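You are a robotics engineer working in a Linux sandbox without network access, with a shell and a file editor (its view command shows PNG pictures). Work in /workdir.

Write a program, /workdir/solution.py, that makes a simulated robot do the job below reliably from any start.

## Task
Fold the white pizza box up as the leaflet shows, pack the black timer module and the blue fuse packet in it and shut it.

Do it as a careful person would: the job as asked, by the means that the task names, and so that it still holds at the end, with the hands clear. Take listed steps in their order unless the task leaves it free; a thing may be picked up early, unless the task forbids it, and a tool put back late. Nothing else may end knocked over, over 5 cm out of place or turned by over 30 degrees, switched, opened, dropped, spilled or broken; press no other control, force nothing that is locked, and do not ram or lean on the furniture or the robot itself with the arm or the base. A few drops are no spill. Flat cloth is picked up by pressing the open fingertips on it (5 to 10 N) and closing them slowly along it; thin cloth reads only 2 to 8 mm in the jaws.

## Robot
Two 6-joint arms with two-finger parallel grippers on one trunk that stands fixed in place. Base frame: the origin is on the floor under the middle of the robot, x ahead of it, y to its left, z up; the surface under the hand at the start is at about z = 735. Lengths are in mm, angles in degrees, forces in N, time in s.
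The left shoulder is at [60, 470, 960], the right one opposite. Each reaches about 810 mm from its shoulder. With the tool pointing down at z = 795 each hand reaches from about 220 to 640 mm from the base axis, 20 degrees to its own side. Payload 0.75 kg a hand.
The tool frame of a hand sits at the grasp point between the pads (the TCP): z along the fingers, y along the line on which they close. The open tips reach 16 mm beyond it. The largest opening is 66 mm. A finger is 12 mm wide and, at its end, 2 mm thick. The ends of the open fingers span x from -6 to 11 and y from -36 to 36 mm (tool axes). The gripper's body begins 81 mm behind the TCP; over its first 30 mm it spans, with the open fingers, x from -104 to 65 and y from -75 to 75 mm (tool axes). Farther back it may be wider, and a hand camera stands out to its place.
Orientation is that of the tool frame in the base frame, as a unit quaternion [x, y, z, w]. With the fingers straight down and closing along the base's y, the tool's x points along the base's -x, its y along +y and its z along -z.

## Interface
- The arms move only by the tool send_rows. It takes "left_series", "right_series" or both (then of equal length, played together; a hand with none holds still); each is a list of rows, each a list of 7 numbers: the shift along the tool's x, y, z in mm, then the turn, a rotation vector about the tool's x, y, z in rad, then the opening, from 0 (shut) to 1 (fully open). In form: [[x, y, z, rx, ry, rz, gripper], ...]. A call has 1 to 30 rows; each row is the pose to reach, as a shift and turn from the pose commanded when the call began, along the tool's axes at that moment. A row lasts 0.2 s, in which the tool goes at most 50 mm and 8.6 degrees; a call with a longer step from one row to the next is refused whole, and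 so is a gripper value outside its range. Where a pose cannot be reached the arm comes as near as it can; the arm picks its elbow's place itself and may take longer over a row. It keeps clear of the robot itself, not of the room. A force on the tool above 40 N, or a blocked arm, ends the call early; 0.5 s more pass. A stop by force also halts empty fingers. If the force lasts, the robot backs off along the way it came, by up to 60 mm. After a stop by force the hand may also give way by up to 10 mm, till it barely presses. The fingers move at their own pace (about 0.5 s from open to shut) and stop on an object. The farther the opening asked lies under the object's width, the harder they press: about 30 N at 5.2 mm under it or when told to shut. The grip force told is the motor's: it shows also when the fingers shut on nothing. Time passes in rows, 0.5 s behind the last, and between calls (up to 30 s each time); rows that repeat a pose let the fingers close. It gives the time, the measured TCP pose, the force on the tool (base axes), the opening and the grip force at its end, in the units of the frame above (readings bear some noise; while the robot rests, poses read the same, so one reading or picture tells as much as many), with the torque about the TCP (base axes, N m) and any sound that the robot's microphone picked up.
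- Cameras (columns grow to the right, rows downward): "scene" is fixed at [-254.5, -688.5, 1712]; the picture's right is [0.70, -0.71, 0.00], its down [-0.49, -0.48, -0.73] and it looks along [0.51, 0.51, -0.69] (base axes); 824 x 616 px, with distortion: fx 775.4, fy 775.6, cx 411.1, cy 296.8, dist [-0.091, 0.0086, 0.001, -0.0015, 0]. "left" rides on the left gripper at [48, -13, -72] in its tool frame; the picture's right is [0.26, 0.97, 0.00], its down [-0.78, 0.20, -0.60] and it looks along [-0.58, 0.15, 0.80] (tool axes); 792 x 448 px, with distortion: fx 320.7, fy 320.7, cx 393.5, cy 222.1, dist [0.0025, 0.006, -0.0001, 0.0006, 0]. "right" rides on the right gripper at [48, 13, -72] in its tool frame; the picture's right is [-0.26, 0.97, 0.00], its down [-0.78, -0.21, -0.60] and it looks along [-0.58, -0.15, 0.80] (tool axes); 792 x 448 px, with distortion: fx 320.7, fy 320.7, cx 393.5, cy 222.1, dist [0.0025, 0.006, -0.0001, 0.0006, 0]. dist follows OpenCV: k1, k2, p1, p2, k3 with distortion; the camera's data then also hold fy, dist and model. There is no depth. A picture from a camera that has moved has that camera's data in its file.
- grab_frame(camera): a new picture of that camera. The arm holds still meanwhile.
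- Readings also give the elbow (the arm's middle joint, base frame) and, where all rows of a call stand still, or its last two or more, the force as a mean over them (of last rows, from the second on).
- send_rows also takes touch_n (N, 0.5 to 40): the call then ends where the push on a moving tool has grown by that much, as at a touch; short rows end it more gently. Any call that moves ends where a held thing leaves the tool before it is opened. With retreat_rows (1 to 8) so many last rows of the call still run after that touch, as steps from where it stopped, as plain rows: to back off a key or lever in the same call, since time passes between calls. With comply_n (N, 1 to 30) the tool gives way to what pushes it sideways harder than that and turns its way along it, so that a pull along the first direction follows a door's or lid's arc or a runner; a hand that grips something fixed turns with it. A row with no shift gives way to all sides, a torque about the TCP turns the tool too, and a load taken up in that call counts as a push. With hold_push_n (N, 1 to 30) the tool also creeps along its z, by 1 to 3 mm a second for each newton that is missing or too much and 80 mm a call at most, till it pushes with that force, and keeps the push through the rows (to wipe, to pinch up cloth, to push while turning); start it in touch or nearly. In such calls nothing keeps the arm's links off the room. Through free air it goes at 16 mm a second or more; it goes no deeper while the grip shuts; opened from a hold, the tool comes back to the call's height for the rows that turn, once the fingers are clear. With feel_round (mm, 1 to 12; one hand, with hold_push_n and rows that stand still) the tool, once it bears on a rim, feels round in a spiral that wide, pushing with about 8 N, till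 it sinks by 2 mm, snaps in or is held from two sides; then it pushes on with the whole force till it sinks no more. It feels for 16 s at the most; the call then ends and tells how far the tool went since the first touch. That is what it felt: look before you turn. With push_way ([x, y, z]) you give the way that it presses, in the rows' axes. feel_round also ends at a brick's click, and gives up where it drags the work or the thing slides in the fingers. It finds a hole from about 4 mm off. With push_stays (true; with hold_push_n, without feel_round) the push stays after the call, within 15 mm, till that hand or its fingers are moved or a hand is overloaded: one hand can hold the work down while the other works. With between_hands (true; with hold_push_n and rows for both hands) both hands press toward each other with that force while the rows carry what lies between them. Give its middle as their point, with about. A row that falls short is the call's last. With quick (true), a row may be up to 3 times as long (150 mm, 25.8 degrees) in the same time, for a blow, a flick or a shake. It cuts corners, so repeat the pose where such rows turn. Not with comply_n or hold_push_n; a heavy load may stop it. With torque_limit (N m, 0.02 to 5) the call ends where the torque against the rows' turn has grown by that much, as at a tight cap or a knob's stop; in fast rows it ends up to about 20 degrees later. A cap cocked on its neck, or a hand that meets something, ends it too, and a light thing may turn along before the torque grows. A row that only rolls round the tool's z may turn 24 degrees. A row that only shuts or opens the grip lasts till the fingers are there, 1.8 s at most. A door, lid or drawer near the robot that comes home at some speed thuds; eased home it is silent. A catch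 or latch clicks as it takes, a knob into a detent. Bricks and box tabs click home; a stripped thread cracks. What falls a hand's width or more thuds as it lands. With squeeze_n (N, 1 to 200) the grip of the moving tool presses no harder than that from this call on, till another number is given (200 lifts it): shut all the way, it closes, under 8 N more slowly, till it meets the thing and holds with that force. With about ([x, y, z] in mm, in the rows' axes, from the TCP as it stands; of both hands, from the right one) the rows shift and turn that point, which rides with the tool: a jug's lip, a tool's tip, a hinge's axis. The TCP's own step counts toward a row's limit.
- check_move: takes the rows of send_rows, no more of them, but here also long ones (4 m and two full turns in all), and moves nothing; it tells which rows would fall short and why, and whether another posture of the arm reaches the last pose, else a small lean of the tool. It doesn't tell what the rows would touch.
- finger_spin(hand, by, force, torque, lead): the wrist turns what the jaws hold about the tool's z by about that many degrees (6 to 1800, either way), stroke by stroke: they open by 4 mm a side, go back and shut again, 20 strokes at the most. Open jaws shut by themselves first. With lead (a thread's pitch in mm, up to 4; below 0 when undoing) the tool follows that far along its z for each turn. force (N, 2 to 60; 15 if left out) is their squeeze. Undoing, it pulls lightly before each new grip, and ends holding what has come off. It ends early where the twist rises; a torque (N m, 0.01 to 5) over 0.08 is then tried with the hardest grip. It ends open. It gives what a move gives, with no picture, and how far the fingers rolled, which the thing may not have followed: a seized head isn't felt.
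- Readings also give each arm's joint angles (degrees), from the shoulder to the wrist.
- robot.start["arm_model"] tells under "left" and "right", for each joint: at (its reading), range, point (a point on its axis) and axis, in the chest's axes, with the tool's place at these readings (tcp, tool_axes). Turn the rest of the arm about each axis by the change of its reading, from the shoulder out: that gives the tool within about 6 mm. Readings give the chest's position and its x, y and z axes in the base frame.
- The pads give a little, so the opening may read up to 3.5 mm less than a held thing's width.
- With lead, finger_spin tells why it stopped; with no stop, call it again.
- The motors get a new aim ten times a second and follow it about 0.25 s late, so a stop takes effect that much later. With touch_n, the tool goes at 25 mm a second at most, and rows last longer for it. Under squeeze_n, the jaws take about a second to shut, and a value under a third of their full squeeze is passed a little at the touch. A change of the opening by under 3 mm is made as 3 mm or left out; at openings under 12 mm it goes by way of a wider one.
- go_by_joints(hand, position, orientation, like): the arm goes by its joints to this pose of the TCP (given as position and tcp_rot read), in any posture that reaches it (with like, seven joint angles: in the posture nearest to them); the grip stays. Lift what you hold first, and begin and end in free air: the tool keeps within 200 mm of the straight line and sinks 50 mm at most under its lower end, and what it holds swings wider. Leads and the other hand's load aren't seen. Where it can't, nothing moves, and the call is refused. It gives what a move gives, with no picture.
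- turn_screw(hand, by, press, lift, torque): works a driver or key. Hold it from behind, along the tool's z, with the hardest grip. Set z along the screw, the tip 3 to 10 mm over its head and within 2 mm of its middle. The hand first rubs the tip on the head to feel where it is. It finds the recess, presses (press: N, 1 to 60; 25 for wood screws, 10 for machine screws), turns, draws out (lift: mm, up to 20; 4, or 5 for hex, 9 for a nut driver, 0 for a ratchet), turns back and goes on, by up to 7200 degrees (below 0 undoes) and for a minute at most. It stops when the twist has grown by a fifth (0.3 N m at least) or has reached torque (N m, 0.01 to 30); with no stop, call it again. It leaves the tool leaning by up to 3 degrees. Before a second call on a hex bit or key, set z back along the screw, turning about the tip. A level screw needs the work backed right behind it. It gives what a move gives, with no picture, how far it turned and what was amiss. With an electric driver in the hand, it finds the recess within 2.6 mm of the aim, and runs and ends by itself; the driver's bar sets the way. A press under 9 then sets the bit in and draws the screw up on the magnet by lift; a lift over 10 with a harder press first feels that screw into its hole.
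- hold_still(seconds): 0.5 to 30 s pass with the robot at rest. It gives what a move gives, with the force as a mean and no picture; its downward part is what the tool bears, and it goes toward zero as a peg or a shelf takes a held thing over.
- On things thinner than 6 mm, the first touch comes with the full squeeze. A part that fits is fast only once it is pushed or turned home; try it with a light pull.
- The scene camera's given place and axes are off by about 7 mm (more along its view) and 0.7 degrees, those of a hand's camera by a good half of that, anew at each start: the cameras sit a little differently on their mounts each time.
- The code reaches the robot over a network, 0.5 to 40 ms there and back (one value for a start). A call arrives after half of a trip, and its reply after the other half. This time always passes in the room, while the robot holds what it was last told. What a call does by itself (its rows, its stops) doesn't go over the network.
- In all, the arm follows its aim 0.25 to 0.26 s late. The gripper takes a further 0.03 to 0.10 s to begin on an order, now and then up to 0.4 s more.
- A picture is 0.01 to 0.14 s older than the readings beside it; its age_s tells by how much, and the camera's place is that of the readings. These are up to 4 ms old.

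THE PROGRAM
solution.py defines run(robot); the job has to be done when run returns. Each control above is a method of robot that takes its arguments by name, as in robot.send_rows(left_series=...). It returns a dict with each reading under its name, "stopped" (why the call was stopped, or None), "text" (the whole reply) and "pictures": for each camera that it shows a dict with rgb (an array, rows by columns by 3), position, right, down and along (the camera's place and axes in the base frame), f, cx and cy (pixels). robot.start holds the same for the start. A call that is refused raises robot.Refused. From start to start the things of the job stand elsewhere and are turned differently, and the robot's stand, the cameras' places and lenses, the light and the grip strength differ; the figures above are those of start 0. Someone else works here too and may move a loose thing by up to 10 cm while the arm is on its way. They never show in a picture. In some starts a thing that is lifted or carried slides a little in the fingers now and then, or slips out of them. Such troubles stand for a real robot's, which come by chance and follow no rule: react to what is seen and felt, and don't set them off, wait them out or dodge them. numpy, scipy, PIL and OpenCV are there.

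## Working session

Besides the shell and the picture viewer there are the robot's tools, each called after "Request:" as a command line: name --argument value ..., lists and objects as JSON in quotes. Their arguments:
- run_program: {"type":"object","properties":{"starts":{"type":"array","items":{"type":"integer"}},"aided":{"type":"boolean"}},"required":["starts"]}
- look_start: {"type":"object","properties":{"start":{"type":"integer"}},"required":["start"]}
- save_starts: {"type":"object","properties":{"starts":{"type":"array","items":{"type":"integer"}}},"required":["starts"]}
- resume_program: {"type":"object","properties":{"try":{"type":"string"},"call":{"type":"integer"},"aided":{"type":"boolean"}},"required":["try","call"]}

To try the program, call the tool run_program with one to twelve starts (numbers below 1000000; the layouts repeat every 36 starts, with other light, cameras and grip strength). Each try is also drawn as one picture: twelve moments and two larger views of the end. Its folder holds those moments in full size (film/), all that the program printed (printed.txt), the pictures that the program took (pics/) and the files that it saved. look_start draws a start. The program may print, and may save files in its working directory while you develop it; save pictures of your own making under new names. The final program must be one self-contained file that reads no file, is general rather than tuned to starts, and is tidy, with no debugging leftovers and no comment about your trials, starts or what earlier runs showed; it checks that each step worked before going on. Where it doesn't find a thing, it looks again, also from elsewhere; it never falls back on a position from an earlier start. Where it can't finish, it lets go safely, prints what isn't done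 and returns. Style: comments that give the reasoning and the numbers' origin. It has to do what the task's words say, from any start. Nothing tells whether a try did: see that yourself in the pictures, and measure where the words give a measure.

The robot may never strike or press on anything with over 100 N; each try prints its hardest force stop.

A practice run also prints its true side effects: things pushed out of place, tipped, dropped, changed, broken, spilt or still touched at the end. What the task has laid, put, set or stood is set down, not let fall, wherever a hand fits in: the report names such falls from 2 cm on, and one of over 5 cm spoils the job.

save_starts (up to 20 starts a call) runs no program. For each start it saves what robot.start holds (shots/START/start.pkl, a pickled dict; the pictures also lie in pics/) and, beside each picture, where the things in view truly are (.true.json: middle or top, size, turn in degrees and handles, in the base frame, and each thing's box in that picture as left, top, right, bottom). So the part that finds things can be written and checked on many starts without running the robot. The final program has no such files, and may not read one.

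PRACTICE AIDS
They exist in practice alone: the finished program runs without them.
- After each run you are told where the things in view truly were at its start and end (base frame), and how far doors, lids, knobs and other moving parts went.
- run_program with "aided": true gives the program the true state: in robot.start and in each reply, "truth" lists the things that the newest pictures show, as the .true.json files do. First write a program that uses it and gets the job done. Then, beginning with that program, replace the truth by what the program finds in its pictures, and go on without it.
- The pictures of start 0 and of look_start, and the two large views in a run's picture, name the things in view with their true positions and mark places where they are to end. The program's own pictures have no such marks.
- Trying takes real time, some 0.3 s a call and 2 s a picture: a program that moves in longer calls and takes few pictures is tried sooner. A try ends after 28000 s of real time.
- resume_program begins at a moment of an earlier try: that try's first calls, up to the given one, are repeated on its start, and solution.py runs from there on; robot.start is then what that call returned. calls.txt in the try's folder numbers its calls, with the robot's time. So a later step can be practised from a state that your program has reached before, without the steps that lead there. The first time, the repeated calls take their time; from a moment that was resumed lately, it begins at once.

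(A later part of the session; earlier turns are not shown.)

```bash
cd /workdir && sed -n 330,640p src/g_steps.py
```

```text
        Path(arm).to(self.at(start), 3).through(map(self.at, steps(start, 270, 6))).play()
        Path(arm).through([self.at(270).but(width=0.)]).wait(2).play(squeeze_n=16)
        # The tabs click in only if the wall is pressed down while the pinching fingers slide down it.
        ridge = self.ridge(self.box, *self.helps[1])
        back, side = -ridge.R[:, 2], self.box.U * np.sign(self.helps[1][0])
        Path(helper).relax().by(Z * 70).over(ridge.slack(side * 20 + V * 90 + Z * 40), 80).to(ridge.slack(back * 30)).to(ridge.slack(Z * 6)).play()
        helper.settle()
        self.bot.heard, pinch = '', Pose(arm.point(), arm.goal.R)
        Path(helper).to(ridge.but(load=-Z * 20), 5).wait(1).play()
        for force in (8, 14, 20, 26):
            Path(arm).to(pinch.but(load=-Z * force), 2).wait(3).play()
            if self.bot.heard.count('click') >= 2:
                break
        Path(arm).to(Pose(arm.point(), pinch.R), 3).by(0, 3, width=40).wait(1).play(squeeze_n=200)
        Path(helper).relax().by(back * 40).play()
        Path(arm).by(Z * 60).play()


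class Raise(Step):
    """Swing the back wall and the lid up, leading them by the flap's outer face.

    The fingertip sticks to the card and would buckle the lid if it crept toward the crease, so
    it runs on a spiral that widens by 2.5 mm.
    """
    name, top, result = 'back', 100., {'back': 45., 'lid': 4.}
    spots = [(u, v) for v in (0, 15) for u in (0, -30, 30)]

    def done(self, box):
        return box.angle['back'] >= 33

    def stages(self, box):
        return np.linspace(box.angle['back'], self.top, 6)

    def bent(self, box, a):
        return box.but({'back': min(a, 90), 'lid': box.angle['lid'] + max(a - 90, 0)})

    def pose(self, box, a, sign, skew):
        raised = self.bent(box, a)
        _, along, n = raised.on('lid', 0, 0)[1].T
        point = raised.on('flap', 0, 225.7, -1)[0] + along * np.interp(a, [0, 90], [1, 3.5])
        R = leaning(-box.V, np.interp(a, [0, 30, 70], [38, 30, 18]), sign * box.V) @ Ry(skew)
        return Pose(point, R, finger(sign), OPEN, n * np.interp(a - box.angle['back'], [0, 15], [0, 1.8]))

    def run(self):
        V = self.box.V
        self.engage(self.at(self.box.angle['back']).slack(V * 22 + Z * 55))
        start = self.box.angle['back']
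        self.line_up(self.at(start).slack(V * 16))
        Path(self.arm).to(self.at(start), 3).through(map(self.at, steps(start, self.top, 4))).play()
        self.bot.hold(8)
        self.leave(Path(self.arm).through(self.at(a).slack() for a in steps(self.top, 36, 8)).by(V * 12).by(Z * 70))


class Pack(Step):
    """The right hand takes one of the goods across its width and sets it down in its half of the box.

    The places leave 12 mm or more to where the wings and the flap come down.
    """
    result, packed, LEANS = {}, False, (0, 15, -15, 28, -28)

    def __init__(self, good, u):
        self.good, self.name, self.u = good, good.name, u

    def done(self, box):
        return self.packed

    def grip(self, foot, yaw, lean, width=0.):
        return Pose(foot + 4 * Z, Rz(yaw) @ frame(-Z, Y) @ Ry(lean), TIP, width)

    def team(self, box):
        box = box.but(place=(0, 0, 0))
        ways = {(yaw, lean): abs(lean) / 4 for yaw, lean in product(range(0, 360, 90), self.LEANS)}
        return Team(Strokes(ways, lambda *way: [self.grip(box.at(self.u, 9, CARD), *way)], box.standing()), hands=('right',))

    def stroke(self, count, first, last, lean):
        """From where the good lies to its place, no higher than it must be to pass what stands in its way."""
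        foot, spot, card = self.good.foot, self.box.at(self.u, 9, CARD), self.box.standing()
        poses = []
        for t in np.linspace(0, 1, count):
            point = foot + (spot - foot) * t
            away = np.maximum(norm(card[:, :2] - point[:2], axis=1) - 52, 0)
            point[2] = max(TABLE + 36, (card[:, 2] + 11 - away).max())
            poses.append(self.grip(point, first + (last - first) * t, lean))
        return [self.grip(foot, first, lean), *poses, self.grip(spot, last, lean)]

    def reach(self):
        """Hover over the good till its own camera shows it right under the fingers. Returns the way to carry it."""
        arm, good, eyes = self.arm, self.good, self.eyes
        for _ in range(3):
            square = (self.box.place[2] - good.yaw + 45) % 90 - 45
            ways = {(first, first + square + turn, lean): abs(lean) / 4 + abs(square + turn) / 60 for first, turn, lean
                    in product((good.yaw, good.yaw + 180), range(-180, 181, 90), self.LEANS)}
            team = Team(Strokes(ways, lambda *way: self.stroke(6, *way), self.box.standing()), hands=('right',))
            score, _, (first, last, lean), _ = team.choose(eyes.room, (0, 0, 0))
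            print('    way', round(score), round(first), round(last), lean)
            if score < -15:
                break
            foot, yaw, grip = good.foot, good.yaw, self.grip(good.foot, first, lean, OPEN)
            self.bot.travel({arm: grip.slack(-80 * grip.R[:, 2])}, eyes.headroom())
            if not good.find(eyes.view('right'), foot, self.box):
                self.search()
            turned = (good.yaw - yaw + 90) % 180 - 90
            if norm(good.foot - foot) < 12 and abs(turned) < 12:
                return first + turned, last, lean
        raise Trouble(f'the {self.name} could not be reached')

    def search(self):
        known = [] if self.good.foot is None else [self.good.foot]
        board = [] if self.eyes.room.board is None else [self.eyes.room.board]
        table = [(self.eyes.room.line[1] + x, y) for y in (-290, -130, -400) for x in (120, 260)]
        self.eyes.search(self.good, [*known, *board, self.box.at(0, 0), *table])

    def check_grip(self):
        if abs(self.arm.width + 1.5 - self.good.size[1]) > 5:    # the pads give by up to 3.5 mm
            raise Trouble(f'the {self.name} is not in the fingers')

    def set_down(self, pose):
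        self.line_up(pose.slack(8 * Z), 5)
        self.line_up(pose, 3)
        self.bot.laden = False
        Path(self.arm).by(0, 4, width=self.good.size[1] + 11).wait(1).by(-70 * pose.R[:, 2]).play()

    def run(self):
        arm, good = self.arm, self.good
        self.eyes.aside(self.helper)
        self.search()
        way = self.reach()
        grip, *carry, _ = self.stroke(int(norm(self.box.local(good.foot)) / 16) + 4, *way)
        self.line_up(grip.but(-22 * grip.R[:, 2], width=OPEN))
        self.line_up(grip.but(width=OPEN), 3)
        Path(arm).through([grip]).wait(5).play(squeeze_n=good.squeeze)
        self.check_grip()
        try:
            self.bot.laden = True
            Path(arm).to(carry[0], 4).through(carry).play()
            self.check_grip()
            self.eyes.glance(arm, strict=True)
            self.set_down(self.stroke(2, *way)[-1])
        except Trouble:
            if arm.width > good.size[1] - 8 and self.bot.laden:    # still held, so it goes back where it lay
                nearest = int(np.argmin([norm(pose.point[:2] - arm.point()[:2]) for pose in carry]))
                Path(arm).to(carry[nearest], 5).through(carry[nearest::-1]).play()
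                self.set_down(grip)
            raise
        finally:
            self.bot.laden, good.foot = False, arm.point()
        self.search()
        u, v, _ = self.box.local(good.corners()).T
        print('    packed', u, v)
        self.packed = np.abs(u).max() < 78 and -31 < v.min() and v.max() < 56


class Shut(Step):
    """Lead the lid over, tuck the flap in behind the front wall and press the lid home.

    The stage `a` is the sum of the back wall's and the lid's angles. From 150 on the hand forks
    the box's back corner: one finger lies on the lid, the other backs the back wall.
    """
    name, result = 'lid', {'back': 88., 'lid': 92., 'flap': 87., 'wing-': 90., 'wing+': 90.}
    # The tucking fingertip's track (v, h), the lid's stage there, and how much harder it pushes.
    TUCK = ((-66, 73, 158, 1), (-58, 68, 159, 3), (-52, 64, 160, 2), (-49, 62, 160, 0), (-49.5, 55, 163, 0), (-50, 50, 166, 0))

    def done(self, box):
        return box.angle['back'] >= 82 and box.angle['back'] + box.angle['lid'] >= 174

    def start(self, box):
        return box.angle['back'] + .7 * box.angle['lid']

    def pose(self, box, a, sign, skew):
        V, start = box.V, self.start(box)
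        bent = box.but({'back': min(a, 90), 'lid': max(a - 90, 0)})
        point, R = bent.on('lid', 0, 104.7 + np.interp(a, [80, 140, 148], [100, 104, 55]), -1)
        if a < 81:
            point = bent.on('lid', 0, 217.7, -1)[0] - np.interp(a, [45, 81], [16, 13]) * (V * sind(9) + Z * cosd(9))
        width, tilt = np.interp(a, [160, 170], [60, OPEN]), np.interp(a, [100, 135, 148, 158], [30, 22, 22, 30])
        force = min(np.interp(a, [90, 140, 148], [2, 2.8, 5]), (a - start) / 20)
        load = unit(R[:, 2] - Z * np.interp(a, [100, 140], [0, 1])) * force
        return Pose(point, leaning(-V, tilt, sign * V) @ Ry(skew), finger(-sign, width + 2), width, load)

    def tucker(self, box, v, h, sign, skew):
        return Pose(box.at(0, v, h), leaning(box.V, 45, sign * box.V) @ Ry(skew))

    def team(self, box):
        box = box.but(place=(0, 0, 0))
        lead = Strokes(SKEWS, lambda *way: [self.pose(box, a, *way) for a in (self.start(box), 135, 158, 166)], NOTHING)
        tuck = Strokes(SKEWS, lambda *way: [self.tucker(box, *spot, *way) for spot in ((-56, WALL), (-56, WALL), (-88, 78), (-50, 50))],
                       NOTHING)
        return Team(lead, tuck)

    def hold_pose(self):
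        return self.tucker(self.box, -56, WALL + .5, *self.helps[0])

    def run(self):
        arm, helper, V = self.arm, self.helper, self.box.V
        self.engage(self.at(self.start(self.box)).slack(V * 22 + Z * 10))
        box, start = self.box, self.start(self.box)
        Path(arm).to(self.at(start), 3).through(map(self.at, (*steps(start, 140, 4), *steps(140, 148, 1)))).play()
        Path(helper).relax().by(Z * 6).by(Z * 8 - V * 35).to(self.tucker(box, -88, 78, *self.helps[0])).play()
        Path(arm).through(map(self.at, steps(148, 158, 4))).play()
        helper.settle()
        force = lift = 0
        for v, h, a, harder in self.TUCK:
            force, lid = min(force + harder, 6), self.at(a)
            tuck = self.tucker(box, v, h + lift, *self.helps[0]).but(load=V * force)
            Path(helper).to(tuck, 2).play(Path(arm).to(lid.but(load=lid.load - V * force), 2))
            # The box may shift between the hands, so the tuck is measured from the finger on the back wall.
            got, wall = box.local(helper.point()), box.local(arm.point(finger(self.way[0], lid.width)))
            if v > -60:
                force += .2 * ((v - 63) - (got[1] - wall[1]))
                lift += .7 * (h - got[2])
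        Path(helper).relax().by(Z * 5 - V * 25).play(Path(arm).to(lid, 2))
        path = Path(arm).through(self.at(a).but(load=-6 * Z) for a in (170, 174, 178, 181))
        path.to(path.end.but(load=-14 * Z), 4).play()
        self.bot.hold(10)
        Path(arm).relax().by(Z * 8 + V * 3, 3).by(Z * 45 + V * 10, 5).play()


class Move:
    """One straight stroke that shifts and turns the box by `move`, and how well the arms could do it."""

    def __init__(self, room, box, move):
        self.move = move
        boxes = [self.along(box, t) for t in np.linspace(0, 1, 7)]
        lying = lying_room(room, box, np.array([b.place for b in boxes]))
        score, self.hand, way, helps = self.team(boxes).choose(room, (0, 0, 0))
        self.score, self.ways = min(score, lying.min() - min(lying[0] - 8, 7)), (way, *helps)

    def along(self, box, t):
        return box.but(place=box.place + self.move * t)

    def parts(self):
        """Fractions of the stroke, one for each row, 8 mm apart."""
        return steps(0, 1, 8 / (norm(self.move * SLIDE_MM) + 16))


class Slide(Move):
    """Drag the flat blank with a fingertip of each hand; card grips the pads better than the mat.

    A panel rubs on the mat at its corners, so the fingertips steer well only near corners far apart.
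    """
    SPOTS = {(s * u, v): name + tag * (name == 'side') for s, tag in ((-1, '-'), (1, '+')) for name, u, v in (
        ('flap', 58, 236), ('lid', 72, 200), ('back', 76, 83), ('side', 113, 0), ('front', 76, -85), ('inner', 70, -135))}

    def team(self, boxes):
        spots = [spot for spot, name in self.SPOTS.items() if all(boxes[0].angle[NAMES[i]] < 5 for i in family(NAMES.index(name)))]
        strokes = []
        for directions in ((-80, -45, -10), (10, 45, 80)):
            ways = {way: abs(way[2] - 27) / 8 for way in fingertip_ways(spots, directions, (10, 20, 32), (0,))}
            strokes.append(Strokes(ways, lambda spot, *way: [fingertip(b.at(*spot, CARD), *way) for b in boxes[::3]], NOTHING, True))
        team = Team(*strokes, hands=('left',))
        team.gaps[0] = np.minimum(team.gaps[0], (cdist(*(s.point[:, 0] for s in strokes)) - 140) / 8)
        return team

    def perform(self, eyes):
        bot = eyes.bot

        def tips(t):
            return [fingertip(self.along(eyes.box, t).at(*spot, CARD), *way) for spot, *way in self.ways]
        bot.travel({arm: tip.slack(Z * 25) for arm, tip in zip(bot.arms, tips(0))}, eyes.headroom())
        eyes.glance(bot.left, strict=True)
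        # The finger that goes farther does the work, while pressing with the other mostly adds friction.
        lengths = np.array([norm(b.point - a.point) for a, b in zip(tips(0), tips(1))])
        pushes = 5 + 12 * lengths / lengths.max()
        bot.play([Path(arm).to(tip.slack(Z * 6), 2).to(tip.but(load=-Z * push), 4) for arm, tip, push in zip(bot.arms, tips(0), pushes)])
        paths, start = [Path(arm) for arm in bot.arms], np.array([arm.point(arm.goal.at) for arm in bot.arms])
        for t in self.parts():
            for path, tip, push in zip(paths, tips(t), pushes):
                along = tip.point - path.end.point
                path.append(tip.but(load=(.4 * along / max(norm(along), 2) - Z) * push))    # friction on the mat
        bot.play(paths)
        end = np.array([arm.point(arm.goal.at) for arm in bot.arms])
        print('    dragged', (end - [tip.point for tip in tips(1)]).ravel(), bot.reply['left_ft_force'], bot.reply['right_ft_force'])
        bot.play([Path(arm).to(arm.goal.but(point=np.append(point[:2], TABLE + CARD), load=-Z * 5), 1).relax().by(Z * 40)
                  for arm, point in zip(bot.arms, end)])
        # The box has gone as the fingertips have, unless they slipped.
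        turn = wrap(np.subtract(*(atand(*(line[0] - line[1])[1::-1]) for line in (end, start))))
        origin = end.mean(0) + Rz(turn) @ (eyes.box.at(0, 0) - start.mean(0))
        eyes.box = eyes.box.but(place=(*origin[:2], wrap(eyes.box.place[2] + turn)))


class Draw(Move):
    """Draw the box along by a side wall, lifted by 2 mm so that only its own weight rubs on the mat."""

    def team(self, boxes):
        ways = {way: cost for way, cost in PINCHES.items() if boxes[0].angle['side+' if way[0] > 0 else 'side-'] > 65}
        strokes = Strokes(ways, lambda *way: [wall_pinch(box, 0, *way) for box in boxes], NOTHING)
        strokes.clear = Strokes(ways, lambda *way: [wall_pinch(boxes[0], 0, *way)], boxes[0].standing()).clear
        return Team(strokes)

    def perform(self, eyes):
        bot, arm = eyes.bot, getattr(eyes.bot, self.hand)

        def pinch(t):
            return wall_pinch(self.along(eyes.box, t), 0, *self.ways[0])
        bot.travel({arm: pinch(0).slack(-40 * pinch(0).R[:, 2], width=30), bot.other(arm): parked(bot.other(arm))}, eyes.headroom())
        eyes.glance(arm, strict=True)
        Path(arm).to(pinch(0).but(width=30), 4).play()
        arm.settle()
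        Path(arm).through([pinch(0)]).wait(2).play(squeeze_n=16)
        try:
            Path(arm).by(2 * Z, 2).through(pinch(t).but(2 * Z) for t in self.parts()).to(pinch(1), 2).play()
        finally:
            eyes.box = self.along(eyes.box, min(self.parts(), key=lambda t: norm(pinch(t).p - arm.tool()[0]) + norm(rvec(pinch(t).R.T @ arm.tool()[1]))))
        Path(arm).by(0, 3, width=28).by(-45 * arm.goal.R[:, 2]).play(squeeze_n=200)
```

```bash
cd /workdir && cat tmp/t20.py sl.sh res.py py; ls runs | tail -12; ./sl.sh 048 23 | sed -n '/roll/,$p' | cut -c1-220 | head -50
```

```text
from lib import *
import sys
run,a,b=sys.argv[1],int(sys.argv[2]),int(sys.argv[3])
d=glob.glob(f'/workdir/runs/{run}*')[0];rec=pickle.load(open(d+'/rec.pkl','rb'));st=pickle.load(open(d+'/state.pkl','rb'))
n0=int(re.search(r'RESUME=\((\d+)',open(d+'/solution.py').read())[1]) if 'RESUME=(' in open(d+'/solution.py').read() else 0
reply={}
m=max(k for k in st['marks'] if k<=a);box=Box(*st['truth'][m])
for i,(k,kw,r) in enumerate(rec):
    reply={**reply,**r};n=i+1+n0
    if a<=n<=b:
        bot=_B() if 0 else type('B',(),{})();bot.reply=reply;s=f'{n} {k[:5]} {len(kw.get("left_series",[]))}/{len(kw.get("right_series",[]))} t{reply["time_s"]:.0f}'
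        for h in('left','right'):
            arm=Arm(bot,h);arm.cal=st['cal'][h=='right'];s+=f' | {box.local(arm.point())} w{arm.width:.0f} F{np.array(reply[h+"_ft_force"])@box.R}'
        t={e['name'].replace('white pizza box ',''):e for e in r.get('truth') or []}
        s+=' '+' '.join(f"{n[:1]}{t[n]['now']:.0f}" for n in('front wall','wall top','inner wall','left side','right side','left front ear','right front ear') if n in t)
        print(s)
#!/bin/bash
# sl.sh RUN START [sed range]: short log
grep -v "glance\|dragged\|^  File\|^    [~a-zA-Z]*[(~]\|^Traceback\|^misfit\|^ *~\|^    raise\|^    STATE\|^    try" /workdir/runs/$1_start$2/log.txt | sed -E 's/ off \[[^]]*\]//; s/ [0-9]+\/[0-9]+ [0-9.]+s//; s/\(the readings.*//; s/ +/ /g; s/, /,/g' | sed -n "${3:-1,\$}p" | cut -c1-150
#!/usr/bin/env python3
"""res.py RUN CALL [extra python]: build solution.py to resume RUN at a look."""
import sys,glob,pickle,zlib,base64,os
d=glob.glob(f'/workdir/runs/{sys.argv[1]}*')[0];s=pickle.load(open(d+'/state.pkl','rb'));n=int(sys.argv[2]);assert n in s['marks'],sorted(s['marks'])
s['marks']={n:s['marks'][n]};s.pop('truth',0);s.pop('glances',0)
open('/workdir/tmp/res.py','w').write(f"RESUME=({n},'{base64.b64encode(zlib.compress(pickle.dumps(s))).decode()}')\n"+'\n'.join(sys.argv[3:])+'\n')
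os.system('/workdir/mk.sh tmp/res.py');print(os.path.basename(d))
#!/bin/bash
cd /workdir; PYTHONPATH=/workdir:$PYTHONPATH exec python3 "$@"
046_start17
046_start23
046_start30
046_start33
046_start4
047_start4
048_start0
048_start17
048_start23
048_start30
048_start33
048_start4
STEP roll front 2 ['right',(20,1,15),[((0,30),300,40,-90),(-72,25,1,-10)]]
 look 276 fr=51 to=57 in=33 si-=83 fe-=87 be-=88 si+=85 fe+=86 be+=89 |[381.6 -2.5 -41.1] to-11 in+13 
STEP roll front 4 ['right',(20,1,0),[((0,38),300,40,-90),(-72,25,-1,0)]]
 look 302 fr=52 to=57 in=38 si-=83 fe-=87 be-=88 si+=85 fe+=86 be+=89 |[385.4 -0.7 -40.9] fr+4 in-3 
STEP roll front 3 ['right',(20,1,15),[((-20,30),0,27,90),(-72,25,-1,0)]]
 look 328 fr=52 to=57 in=41 si-=83 fe-=87 be-=88 si+=85 fe+=86 be+=89 |[385.8 -0.5 -41.5] to+6 in-7 
goal [380. -20. -40.] 7
slide [ -5.3 -20.3 1.5] 20 ((-1,1,0),) left
 look 340 fr=52 to=57 in=41 si-=83 fe-=87 be-=88 si+=85 fe+=86 be+=89 |[382.9 -21.1 -39.3] to+5 in-7 
STEP roll front 2 ['right',(20,1,15),[((-20,30),0,27,90),(-72,25,-1,10)]]
 look 367 fr=52 to=57 in=45 si-=83 fe-=87 be-=88 si+=85 fe+=86 be+=89 |[383.6 -19.9 -39.9] to+4 in-8 
goal [380. -20. -40.] 7
STEP roll front 1 ['right',(20,1,30),[((0,30),0,27,90),(-72,25,1,-10)]]
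 look 393 fr=52 to=57 in=50 si-=83 fe-=86 be-=88 si+=85 fe+=86 be+=89 |[384.4 -19.9 -40. ] to+7 in-10 
goal [380. -20. -40.] 7
<run_path>.Trouble: this step did not work: roll front
```

```bash
cd /workdir && ./py tmp/t20.py 048_start23 255 274 | cut -c1-200; echo; ./py tmp/t20.py 048_start33 208 229 | cut -c1-200;  ./sl.sh 048 33 | grep -A2 roll
```

```text
255 send_ 6/6 t604 | [ 2.3 28.9 26.8] w0 F[-1.2 -0.1  1.3] | [  18.6 -173.6   41.1] w14 F[ 0.2 -0.4  1.8] f18 w0 i-0 l83 r84 l85 r85
256 grab_ 0/0 t604 | [ 2.3 28.9 26.8] w0 F[-1.2 -0.1  1.3] | [  18.6 -173.6   41.1] w14 F[ 0.2 -0.4  1.8] f18 w0 i-0 l83 r84 l85 r85
257 send_ 6/0 t605 | [-2.3 31.3  3.2] w0 F[-3.3  1.9 22.4] | [  18.6 -173.8   40.4] w14 F[0.9 0.8 1.7] f18 w0 i-0 l83 r84 l85 r85
258 grab_ 0/0 t605 | [-2.3 31.3  3.2] w0 F[-3.3  1.9 22.4] | [  18.6 -173.8   40.4] w14 F[0.9 0.8 1.7] f18 w0 i-0 l83 r84 l85 r85
259 send_ 0/2 t606 | [-2.2 31.2  3.4] w0 F[-2.7  1.3 23. ] | [  17.8 -167.    13.3] w14 F[ 1.2 -2.2  1.9] f18 w0 i-0 l83 r84 l85 r85
260 send_ 0/1 t607 | [-2.2 31.2  3.4] w0 F[-2.   2.4 23.1] | [  14.8 -167.2   11.8] w14 F[-0.7 -0.1  1.7] f18 w0 i-0 l83 r84 l85 r85
261 send_ 0/1 t608 | [-2.7 31.   3.1] w0 F[-2.4  1.9 22.4] | [  20.1 -170.8   10.8] w14 F[ 0.2  2.1 -2.5] f18 w0 i-0 l83 r84 l85 r85
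262 send_ 0/1 t608 | [-2.7 31.   3.1] w0 F[-2.2  1.3 23.3] | [  21.  -170.2   11.6] w14 F[-0.6 -1.2 -2.1] f18 w0 i-0 l83 r84 l85 r85
263 send_ 0/30 t615 | [-2.2 31.2  3.1] w0 F[-1.7  0.1 23.6] | [ 22.8 -52.6  40.5] w46 F[ 0.4 -8.8 12.6] f91 w58 i35 l83 r83 l99 r99
264 send_ 0/15 t619 | [-2.1 31.   3.3] w0 F[-2.5  1.3 23.9] | [ 22.  -53.7  26.9] w17 F[1.8 5.3 1.6] f90 w97 i58 l90 r90 l90 r90
265 send_ 0/3 t620 | [-2.1 31.   3.3] w0 F[-2.9  0.3 23. ] | [ 21.9 -54.3  26.4] w17 F[ 0.7  4.8 -0.5] f90 w97 i58 l90 r90 l90 r90
266 send_ 30/0 t626 | [-85.2  33.9  87.4] w0 F[ 3.6 -0.8 -1.7] | [ 21.3 -54.5  27.3] w17 F[-0.4  1.6  0. ] f90 w97 i59 l90 r90 l90 r90
267 send_ 10/0 t629 | [-72.8 -55.8  55.8] w0 F[-2.6  1.6  1.2] | [ 21.3 -55.1  26.8] w17 F[1.1 2.1 0.7] f90 w97 i59 l90 r90 l90 r90
268 send_ 6/0 t631 | [-78.4 -52.9  44. ] w0 F[-1.1  1.  27.2] | [ 21.6 -55.2  26.8] w17 F[ 0.2  2.2 -5.1] f90 w97 i59 l90 r90 l90 r90
269 send_ 0/5 t632 | [-77.5 -52.4  44.3] w0 F[ 0.9  1.  26.4] | [ 21.8 -55.3  26.9] w17 F[-0.8 -2.6  9.9] f90 w97 i59 l90 r90 l90 r90
270 send_ 0/5 t634 | [-77.9 -52.4  43.9] w0 F[ 0.4 -0.3 25.2] | [ 21.9 -55.8  26.3] w17 F[-1.6  4.9 18.2] f90 w97 i59 l90 r90 l90 r90
271 send_ 0/5 t635 | [-77.9 -52.4  43.9] w0 F[ 1.7  0.  23.4] | [ 22.5 -55.7  26.4] w17 F[ 0.1  3.3 28.6] f90 w97 i59 l90 r90 l90 r90
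272 send_ 0/5 t637 | [-77.6 -52.5  44.1] w0 F[ 1.   0.5 24.7] | [ 22.5 -55.7  26.4] w17 F[-2.1 -0.9 30.2] f90 w97 i59 l90 r90 l90 r90
273 send_ 0/7 t639 | [-77.3 -52.6  45. ] w0 F[-0.8  0.6 25.5] | [ 22.8 -54.5  30.3] w40 F[-0.1 -0.8 -0.9] f90 w97 i34 l90 r90 l90 r90
274 send_ 4/0 t640 | [-88.6 -48.2  86. ] w0 F[ 4.7 -1.1 -2.5] | [ 23.4 -54.4  30.4] w40 F[-0.7  1.5 -0.1] f87 w89 i41 l89 r89 l89 r89

208 send_ 30/30 t532 | [-18.4  30.1  52.7] w0 F[ 1.5 -0.1  2.1] | [ -10.8 -167.5  108. ] w14 F[-0.3 -0.  -0.3] f19 w0 i-0 l82 r85 l85 r85
209 send_ 8/8 t534 | [-19.6  30.5  24. ] w0 F[-0.5  0.3  1.9] | [  19.7 -171.6   45. ] w14 F[-0.7 -1.1  1.5] f19 w0 i-0 l82 r85 l85 r85
210 grab_ 0/0 t534 | [-19.6  30.5  24. ] w0 F[-0.5  0.3  1.9] | [  19.7 -171.6   45. ] w14 F[-0.7 -1.1  1.5] f19 w0 i-0 l82 r85 l85 r85
211 send_ 6/0 t536 | [-21.6  32.    3.5] w0 F[-5.9 -0.5 22. ] | [  19.7 -170.8   45.4] w14 F[-0.3 -0.9  2.5] f19 w0 i-0 l82 r85 l85 r85
212 grab_ 0/0 t536 | [-21.6  32.    3.5] w0 F[-5.9 -0.5 22. ] | [  19.7 -170.8   45.4] w14 F[-0.3 -0.9  2.5] f19 w0 i-0 l82 r85 l85 r85
213 send_ 0/2 t537 | [-21.6  32.    3.5] w0 F[-5.6 -0.5 23.9] | [  19.7 -168.5   15.3] w14 F[ 0.2 -1.5  2.4] f19 w0 i-0 l82 r85 l85 r85
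214 send_ 0/1 t538 | [-21.6  32.    3.5] w0 F[-5.2 -0.7 23.3] | [  20.8 -169.4   13.7] w14 F[-0.2 -1.8  0.7] f19 w0 i-0 l82 r85 l85 r85
215 send_ 0/30 t544 | [-21.6  32.2   2.9] w0 F[-3.6  0.3 22.7] | [ 24.9 -51.   41.1] w46 F[ 3.  -6.2 11. ] f91 w67 i26 l85 r85 l99 r99
216 send_ 0/15 t548 | [-21.6  32.2   2.9] w0 F[-3.1  0.5 25.4] | [ 23.9 -53.2  29.4] w17 F[1.  2.1 3.9] f91 w97 i58 l90 r90 l92 r92
217 send_ 0/3 t549 | [-21.6  32.2   2.9] w0 F[-3.  -0.2 24.3] | [ 24.1 -53.7  29.4] w17 F[-0.4  1.   1.9] f91 w97 i58 l90 r90 l92 r92
218 send_ 30/0 t555 | [-76.1  35.1  85.8] w0 F[ 4.1 -1.3 -1.5] | [ 23.5 -53.7  30.2] w17 F[0.2 1.2 1. ] f90 w97 i58 l90 r90 l90 r90
219 send_ 16/0 t559 | [-71.3 -55.9  54.8] w0 F[-3.7  1.2  0.7] | [ 23.7 -53.8  30. ] w17 F[-0.5 -0.8  1.4] f90 w97 i59 l90 r90 l90 r90
220 send_ 6/0 t561 | [-74.6 -53.2  46.1] w0 F[-1.7 -0.4 26.3] | [ 23.7 -53.8  30. ] w17 F[-0.8  1.1 -0.5] f90 w97 i59 l90 r90 l90 r90
221 send_ 0/5 t562 | [-75.  -53.2  45.8] w0 F[-0.5  1.2 27.1] | [ 24.  -53.3  30.1] w17 F[-0.9 -4.8 11.2] f90 w97 i59 l90 r90 l90 r90
222 send_ 0/5 t564 | [-75.  -53.2  45.8] w0 F[ 0.5  0.3 25.7] | [ 23.9 -53.4  29.7] w17 F[-1.1  0.8 20.3] f90 w97 i59 l90 r90 l90 r90
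223 send_ 0/5 t566 | [-74.9 -53.   45.8] w0 F[-1.   0.2 26.9] | [ 23.9 -53.5  29.7] w17 F[-0.8  1.7 27.8] f90 w97 i59 l90 r90 l90 r90
224 send_ 0/5 t567 | [-74.9 -53.   45.8] w0 F[ 0.2 -0.6 25.4] | [ 24.  -53.8  29.2] w17 F[-0.9  1.7 33.7] f90 w97 i59 l90 r90 l90 r90
225 send_ 0/7 t569 | [-74.9 -53.   45.8] w0 F[-2.5 -0.5 27.5] | [ 24.8 -49.3  32.6] w40 F[-1.   4.1 -1.4] f90 w94 i33 l90 r90 l90 r90
226 send_ 4/0 t571 | [-86.5 -56.1  84.3] w0 F[ 3.9 -1.1 -2. ] | [ 24.5 -48.9  33.6] w40 F[-0.6  3.1 -0.7] f86 w87 i39 l89 r89 l89 r89
227 send_ 0/3 t572 | [-87.6 -56.9  84.9] w0 F[ 3.8 -1.4 -2.1] | [ 24.8 -54.1  88.1] w40 F[-0.6 -0.1 -2.3] f52 w56 i33 l84 r86 l87 r87
228 send_ 30/30 t578 | [-119.2   14.6  235.7] w66 F[-0.3 -0.2 -2.6] | [ 83.2 -95.2 206.7] w66 F[-0.2  4.1 -0.2] f52 w56 i33 l84 r86 l87 r87
229 send_ 7/7 t580 | [-151.6   24.7  270.5] w66 F[ 0.5 -0.6 -2.7] | [ 85.8 -95.9 210.2] w66 F[-0.6  3.6 -0.9] f52 w56 i33 l84 r86 l87 r87
STEP roll front 3 ['right',(20,1,30),[((-20,30),0,15,90),(-72,25,-1,0)]]
 look 229 fr=52 to=56 in=33 si-=84 fe-=87 be-=87 si+=86 fe+=87 be+=89 |[381. -2. -49.8] 
goal [380. -20. -40.] 7
--
STEP roll front 7 ['right',(20,1,15),[((-20,30),0,27,90),(-72,25,1,-10)]]
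 look 263 fr=52 to=56 in=39 si-=84 fe-=87 be-=87 si+=86 fe+=87 be+=89 |[381.2 -18.1 -40.3] in-4 
STEP roll front 4 ['right',(20,1,15),[((-20,30),0,27,90),(-72,25,-1,10)]]
 look 290 fr=52 to=56 in=45 si-=84 fe-=87 be-=87 si+=86 fe+=87 be+=89 |[382. -17. -40.7] to+4 in-7 
goal [380. -20. -40.] 7
STEP roll front 3 ['right',(20,1,0),[((0,38),300,40,-90),(-72,25,1,-10)]]
 [key] 303 heard click,click
 look 308 fr=89 to=87 in=92 si-=89 fe-=90 be-=87 si+=89 fe+=90 be+=89 |[386.7 -12.9 -40.8] to-7 in+6 
```

```bash
cd /workdir && ./py tmp/t20.py 048_start33 296 306 | cut -c1-200; echo; ./sl.sh 048 4 | grep -A2 "STEP roll"; ./sl.sh 048 0 | grep -A2 "STEP roll";  ./sl.sh 048 30 | grep -A2 "STEP roll"; ./sl.sh 048 17 | grep -A2 "STEP roll"
```

```text
296 grab_ 0/0 t732 | [-0.1 41.2  3.1] w0 F[-4.   1.2 23.2] | [  21.5 -109.5   72. ] w66 F[ 0.3 -0.   1. ] f52 w56 i45 l84 r86 l87 r87
297 send_ 0/1 t733 | [ 0.  41.1  3.2] w0 F[-3.3  1.1 22.6] | [  21.4 -102.    56.5] w66 F[ 1.3 -1.7  1.7] f52 w56 i45 l84 r86 l87 r87
298 send_ 0/23 t738 | [ 0.5 41.2  3.3] w0 F[-3.3  0.8 22.8] | [ 19.8 -48.   32.9] w27 F[-1.5  3.3  4.8] f91 w20 i109 l92 r86 l103 r95
299 send_ 0/3 t739 | [ 0.5 41.2  3.3] w0 F[-3.4  0.4 23.4] | [ 19.9 -49.3  32.5] w27 F[-0.6  3.7  4.2] f91 w24 i106 l92 r86 l102 r90
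300 send_ 30/0 t746 | [-84.8  34.2  86. ] w0 F[ 1.5 -0.5 -2.1] | [ 19.8 -52.1  32.5] w12 F[-1.   0.4  3.6] f89 w62 i106 l87 r87 l90 r90
301 send_ 10/0 t749 | [-71.4 -54.4  54.9] w0 F[-2.9  2.3  1.1] | [ 20.3 -52.   32. ] w8 F[-0.8  0.1  3.6] f90 w66 i114 l88 r88 l90 r90
302 send_ 6/0 t750 | [-73.5 -53.1  48. ] w0 F[ 3.6 -1.  22.5] | [ 20.3 -51.6  32. ] w9 F[0.4 0.  0.5] f90 w78 i103 l89 r89 l90 r90
303 send_ 0/5 t752 | [-73.2 -53.2  48.1] w0 F[ 3.3 -0.5 24.3] | [ 20.3 -51.7  31.6] w9 F[ 0.5 -3.4 10.5] f91 w83 i98 l89 r89 l90 r90
304 send_ 0/7 t754 | [-73.1 -52.3  47.2] w0 F[ 3.  -0.9 20.3] | [ 21.  -51.6  31.5] w40 F[-1.   1.4 -2.5] f91 w87 i92 l89 r89 l90 r90
305 send_ 4/0 t756 | [-87.5 -49.3  84.3] w0 F[ 3.2 -2.4 -2. ] | [ 21. -51.  32.] w40 F[-0.3  0.3 -1.8] f89 w87 i92 l89 r89 l90 r90
306 send_ 0/3 t757 | [-88.1 -49.   83.7] w0 F[ 4.2 -1.2 -1.8] | [ 20.5 -52.3  91.1] w40 F[ 0.1  1.1 -1.3] f89 w87 i92 l89 r89 l90 r90

STEP roll front 7 ['right',(20,1,0),[((0,38),300,40,-90),(-72,25,1,-10)]]
 [key] 241 heard click,click
 look 246 fr=89 to=82 in=96 si-=89 fe-=90 be-=87 si+=89 fe+=90 be+=90 |[403.8 -19.7 -18.3] 
STEP roll front 5 ['right',(20,1,0),[((0,38),300,40,-90),(-72,25,1,-10)]]
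 look 353 fr=50 to=45 in=50 si-=84 fe-=87 be-=88 si+=83 fe+=86 be+=88 |[399.9 -1.4 -19.7] fe--3 fe+-3 
STEP roll front 3 ['right',(20,1,0),[((0,38),300,40,-90),(-72,25,1,-10)]]
 [key] 370 heard click,click
 look 375 fr=89 to=84 in=95 si-=89 fe-=90 be-=88 si+=89 fe+=90 be+=88 |[400.9 -1.7 -19.7] to-3 in+3 
STEP roll front 0 ['right',(20,1,30),[((-20,30),0,15,90),(-72,25,1,0)]]
 look 274 fr=52 to=56 in=33 si-=82 fe-=86 be-=88 si+=86 fe+=86 be+=88 |[381.2 21.3 -49.8] to+9 in-12 
goal [380. 20. -40.] 5
STEP roll front 2 ['right',(20,1,0),[((0,38),300,40,-90),(-72,25,-1,0)]]
 look 300 fr=52 to=57 in=36 si-=82 fe-=86 be-=88 si+=86 fe+=86 be+=88 |[383.9 22.8 -49.8] 
goal [380. 20. -40.] 6
--
STEP roll front 3 ['right',(20,1,15),[((0,30),300,40,-90),(-72,25,-1,0)]]
 [key] 328 heard click,click
 look 333 fr=89 to=87 in=92 si-=89 fe-=90 be-=88 si+=89 fe+=90 be+=88 |[386.1 23. -39.8] to-5 in+6 
STEP roll front -2 ['right',(20,1,30),[((-20,38),0,27,90),(-72,25,-1,10)]]
 look 282 fr=51 to=54 in=41 si-=83 fe-=86 be-=83 si+=85 fe+=87 be+=88 |[442.5 -19.2 -60.1] to+7 in-4 
goal [440. -20. -60.] 1
STEP roll front -1 ['right',(20,1,15),[((-20,30),0,27,-90),(-72,25,1,-10)]]
 look 310 fr=52 to=54 in=53 si-=83 fe-=86 be-=83 si+=85 fe+=87 be+=88 |[442.6 -18.6 -61. ] fr-4 to-4 in+6 
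goal [440. -20. -60.] 2
STEP roll front 0 ['right',(20,1,15),[((-20,30),0,27,90),(-72,25,-1,10)]]
 look 336 fr=52 to=41 in=60 si-=83 fe-=86 be-=83 si+=85 fe+=87 be+=88 |[441.7 -19.6 -61.2] to+6 in-5 
goal [440. -20. -60.] 1
STEP roll front 0 ['right',(20,-1,-30),[((-20,30),30,27,90),(-72,25,-1,0)]]
Trying again: the arms would touch
 look 352 fr=52 to=41 in=63 si-=83 fe-=86 be-=83 si+=85 fe+=87 be+=88 |[431.9 -38.6 -60.5] fr+21 to+10 in-61 BAD
--
STEP roll front -3 ['right',(20,1,15),[((-20,30),0,27,90),(-72,25,1,0)]]
 look 389 fr=52 to=40 in=62 si-=83 fe-=86 be-=83 si+=85 fe+=87 be+=88 |[443.9 -41.7 -52.8] to+20 in-24 
goal [440. -40. -50.] 3
```

```bash
cd /workdir && ./sl.sh 048 23 | grep -B3 -m1 "STEP roll"; ./sl.sh 048 4 | sed -n '/STEP raise/,$p'; ./sl.sh 048 0 | sed -n '/STEP shut/,$p'; ./sl.sh 048 30 | sed -n '/STEP shut/,$p'
```

```text
goal [380. 0. -40.] 3
slide [ 0.9 -4.4 79. ] 15 ((-1,-1,15),) left
 look 251 fr=18 si-=83 fe-=85 be-=88 si+=84 fe+=85 be+=89 |[381.4 -0.9 -40.6] 
STEP roll front 2 ['right',(20,1,15),[((0,30),300,40,-90),(-72,25,1,-10)]]
STEP raise back 9 ['left',(1,0),[((0,15),90,27,90)]]
 look 398 fr=89 to=82 in=97 ba=44 fl=50 si-=89 fe-=90 be-=89 wi-=99 si+=89 fe+=90 be+=89 wi+=95 |[344.8 -79.6 10.3] to+15 ba+4 li-6 fl+3 
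-- stage 6 done,robot 938 s,real 985 s
STEP pack timer module 19 ['right',(90,0),[]]
 find timer module 3.8 [ 361.7 -283.2 749. ] 93
 way 8 93 100 0
 find timer module 2.6 [ 360.4 -281.4 749. ] 92
 find timer module 5.5 [303.5 -79.6 749. ] 101
 packed [-19.2 -59.2 -19.4 -59.4] [-25.2 -25.4 40.8 40.6]
 look 421 fr=89 to=82 in=97 ba=44 fl=50 si-=89 fe-=90 be-=89 wi-=99 si+=89 fe+=90 be+=89 wi+=95 |[344.8 -79.7 10.3] to+20 fe--6 fe+-3 
STEP pack fuse packet 12 ['right',(0,-15),[]]
 find fuse packet 1.7 [ 442.5 -278.7 749. ] 93
 way 8 93 100 0
 find fuse packet 1.4 [ 440.4 -277.6 749. ] 93
 find fuse packet 1.0 [380.2 -64.3 749. ] 101
 packed [55.5 21.5 55. 21. ] [-16.4 -16.8 33.6 33.2]
 look 442 fr=89 to=82 in=97 ba=44 fl=50 si-=89 fe-=90 be-=89 wi-=99 si+=89 fe+=90 be+=89 wi+=95 |[344.8 -79.6 10.3] to+24 li-3 fe--8 fe+-3 BAD
-- stage 7 done,robot 1027 s,real 1058 s
STEP shut lid 11 ['left',(1,0),[(1,0)]]
 [stopped] 461 stopped in row 2 (right hand): the force on the tool passed its limit at 46 N 
Trying again: stopped in row 2 (right hand): the force on the tool passed its limit at 46 N 
 look 465 fr=89 to=82 in=97 ba=51 li=46 fl=50 si-=89 fe-=90 be-=89 wi-=98 si+=89 fe+=90 be+=89 wi+=95 |[352. -93. 9.5] to+30 ba+37 li-45 fl+39 si-+6 f
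STEP shut lid 12 ['left',(-1,0),[(1,0)]]
Trying again: the box is no longer where it was
 look 471 fr=89 to=82 in=97 ba=51 li=46 fl=50 si-=89 fe-=90 be-=89 wi-=98 si+=89 fe+=90 be+=89 wi+=95 |[352. -93. 9.5] fr-3 to-4 ba+41 li+4 fl+52 si-+
goal [340. -80. 10.] 17
slide [21.9 14.9 0.4] 3 ((-1,1,-15),) right
 look 485 fr=89 to=82 in=97 ba=17 li=55 fl=68 si-=92 fe-=90 be-=91 wi-=99 si+=89 fe+=90 be+=91 wi+=95 |[377.9 -79.9 5.6] fr-8 to-7 ba+69 fl+34 fe-+3 w
slide [-16.6 -6.9 4.5] 6 ((-1,1,-15),) right
 look 496 fr=89 to=82 in=97 ba=17 li=54 fl=68 si-=92 fe-=90 be-=91 wi-=99 si+=89 fe+=90 be+=91 wi+=95 |[364. -88.4 10.3] fr-7 to-8 ba+73 fl+34 wi--6 w
STEP shut lid 13 ['left',(-1,0),[(1,15)]]
 look 517 fr=89 to=85 in=94 ba=7 li=12 fl=68 si-=92 fe-=90 be-=91 wi-=99 si+=89 fe+=90 be+=91 wi+=95 |[ 374.4 -123. 12. ] fr-14 in+4 ba+85 li+77 fl-30
-- stage 8 done,robot 1212 s,real 1287 s
 look 521 fr=89 to=85 in=94 ba=7 li=12 fl=68 si-=92 fe-=90 be-=91 wi-=99 si+=89 fe+=90 be+=91 wi+=95 |[ 374.4 -123. 12. ] fr-14 in+4 ba+86 li+77 wi--9
STEP shut lid 17 ['left',(1,0),[(1,0)]]
 [stopped] 603 stopped in row 2 (right hand): the force on the tool passed its limit at 49 N 
Trying again: stopped in row 2 (right hand): the force on the tool passed its limit at 49 N 
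 look 608 fr=89 to=84 in=95 ba=51 li=46 fl=50 si-=89 fe-=90 be-=89 wi-=95 si+=89 fe+=90 be+=89 wi+=94 |[ 326.5 -100.8 -0.7] to+14 in+3 wi+-58 BAD
STEP shut lid 11 ['left',(-1,0),[(1,15)]]
 look 631 fr=89 to=84 in=96 ba=87 li=95 fl=84 si-=90 fe-=90 be-=90 wi-=94 si+=91 fe+=90 be+=89 wi+=96 |[ 328. -101.7 -0.2] fr-8 to+8 ba+9 li-6 fl-36 w
-- stage 8 done,robot 1440 s,real 1476 s
 look 635 fr=89 to=84 in=96 ba=87 li=95 fl=84 si-=90 fe-=90 be-=90 wi-=94 si+=91 fe+=90 be+=89 wi+=96 |[ 328. -101.7 -0.2] fr-10 to+16 ba+11 li-5 fl-3
STEP shut lid 20 ['left',(1,0),[(1,0)]]
 look 580 fr=89 to=87 in=92 ba=52 li=53 fl=27 si-=89 fe-=90 be-=89 wi-=88 si+=89 fe+=90 be+=89 wi+=96 |[371.3 -18.9 2.6] to+18 in+6 ba+5 li-7 fl+35 fe
STEP shut lid 12 ['left',(1,0),[(1,0)]]
 [stopped] 590 stopped in row 3 (left hand): the force on the tool passed its limit at 45 N 
Trying again: stopped in row 3 (left hand): the force on the tool passed its limit at 45 N 
 look 595 #597 fr=89 to=87 in=92 ba=45 li=53 fl=71 si-=89 fe-=90 be-=89 wi-=88 si+=89 fe+=90 be+=90 wi+=95 |[381.8 -34.6 3. ] LOST
 look 598 fr=89 to=87 in=92 ba=45 li=53 fl=71 si-=89 fe-=90 be-=89 wi-=88 si+=89 fe+=90 be+=90 wi+=95 |[381.8 -34.6 3. ] to+21 in+6 li+3 fl-3 fe--6 fe
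STEP shut lid 6 ['left',(1,15),[(1,0)]]
 look 620 fr=89 to=87 in=92 ba=19 li=51 fl=77 si-=89 fe-=90 be-=90 wi-=88 si+=89 fe+=90 be+=91 wi+=94 |[385.5 -87. 0.5] to+22 in+6 fl+4 fe--4 fe+-3 wi
goal [360. -20. 0.] 20
slide [-25.6 67. -0.7] 8 ((-1,-1,15),) right
 look 632 fr=89 to=87 in=92 ba=26 li=50 fl=77 si-=89 fe-=90 be-=90 wi-=88 si+=89 fe+=90 be+=91 wi+=94 |[361.4 -18.6 -0.1] to+21 in+6 fl+4 fe--10 wi-+1
STEP shut lid 7 ['left',(1,15),[(1,15)]]
 look 655 fr=89 to=87 in=92 ba=25 li=50 fl=77 si-=89 fe-=90 be-=90 wi-=87 si+=89 fe+=90 be+=91 wi+=94 |[354.4 -69. -2.8] in+6 fl+3 wi-+24 BAD
STEP shut lid 5 ['left',(1,-15),[(-1,0)]]
 look 683 fr=89 to=87 in=92 ba=27 li=47 fl=77 si-=89 fe-=90 be-=90 wi-=87 si+=89 fe+=90 be+=90 wi+=94 |[370.3 -66.9 4.4] to+4 in+6 fl+3 
goal [360. -20. 0.] 20
slide [-10.7 48.1 -4.3] 8 ((-1,-1,0),) right
 look 692 fr=89 to=87 in=92 ba=15 li=47 fl=77 si-=89 fe-=90 be-=90 wi-=87 si+=89 fe+=90 be+=90 wi+=94 |[360.3 -19.6 -0.1] to+12 in+6 fe--3 
<run_path>.Trouble: this step did not work: shut lid
```

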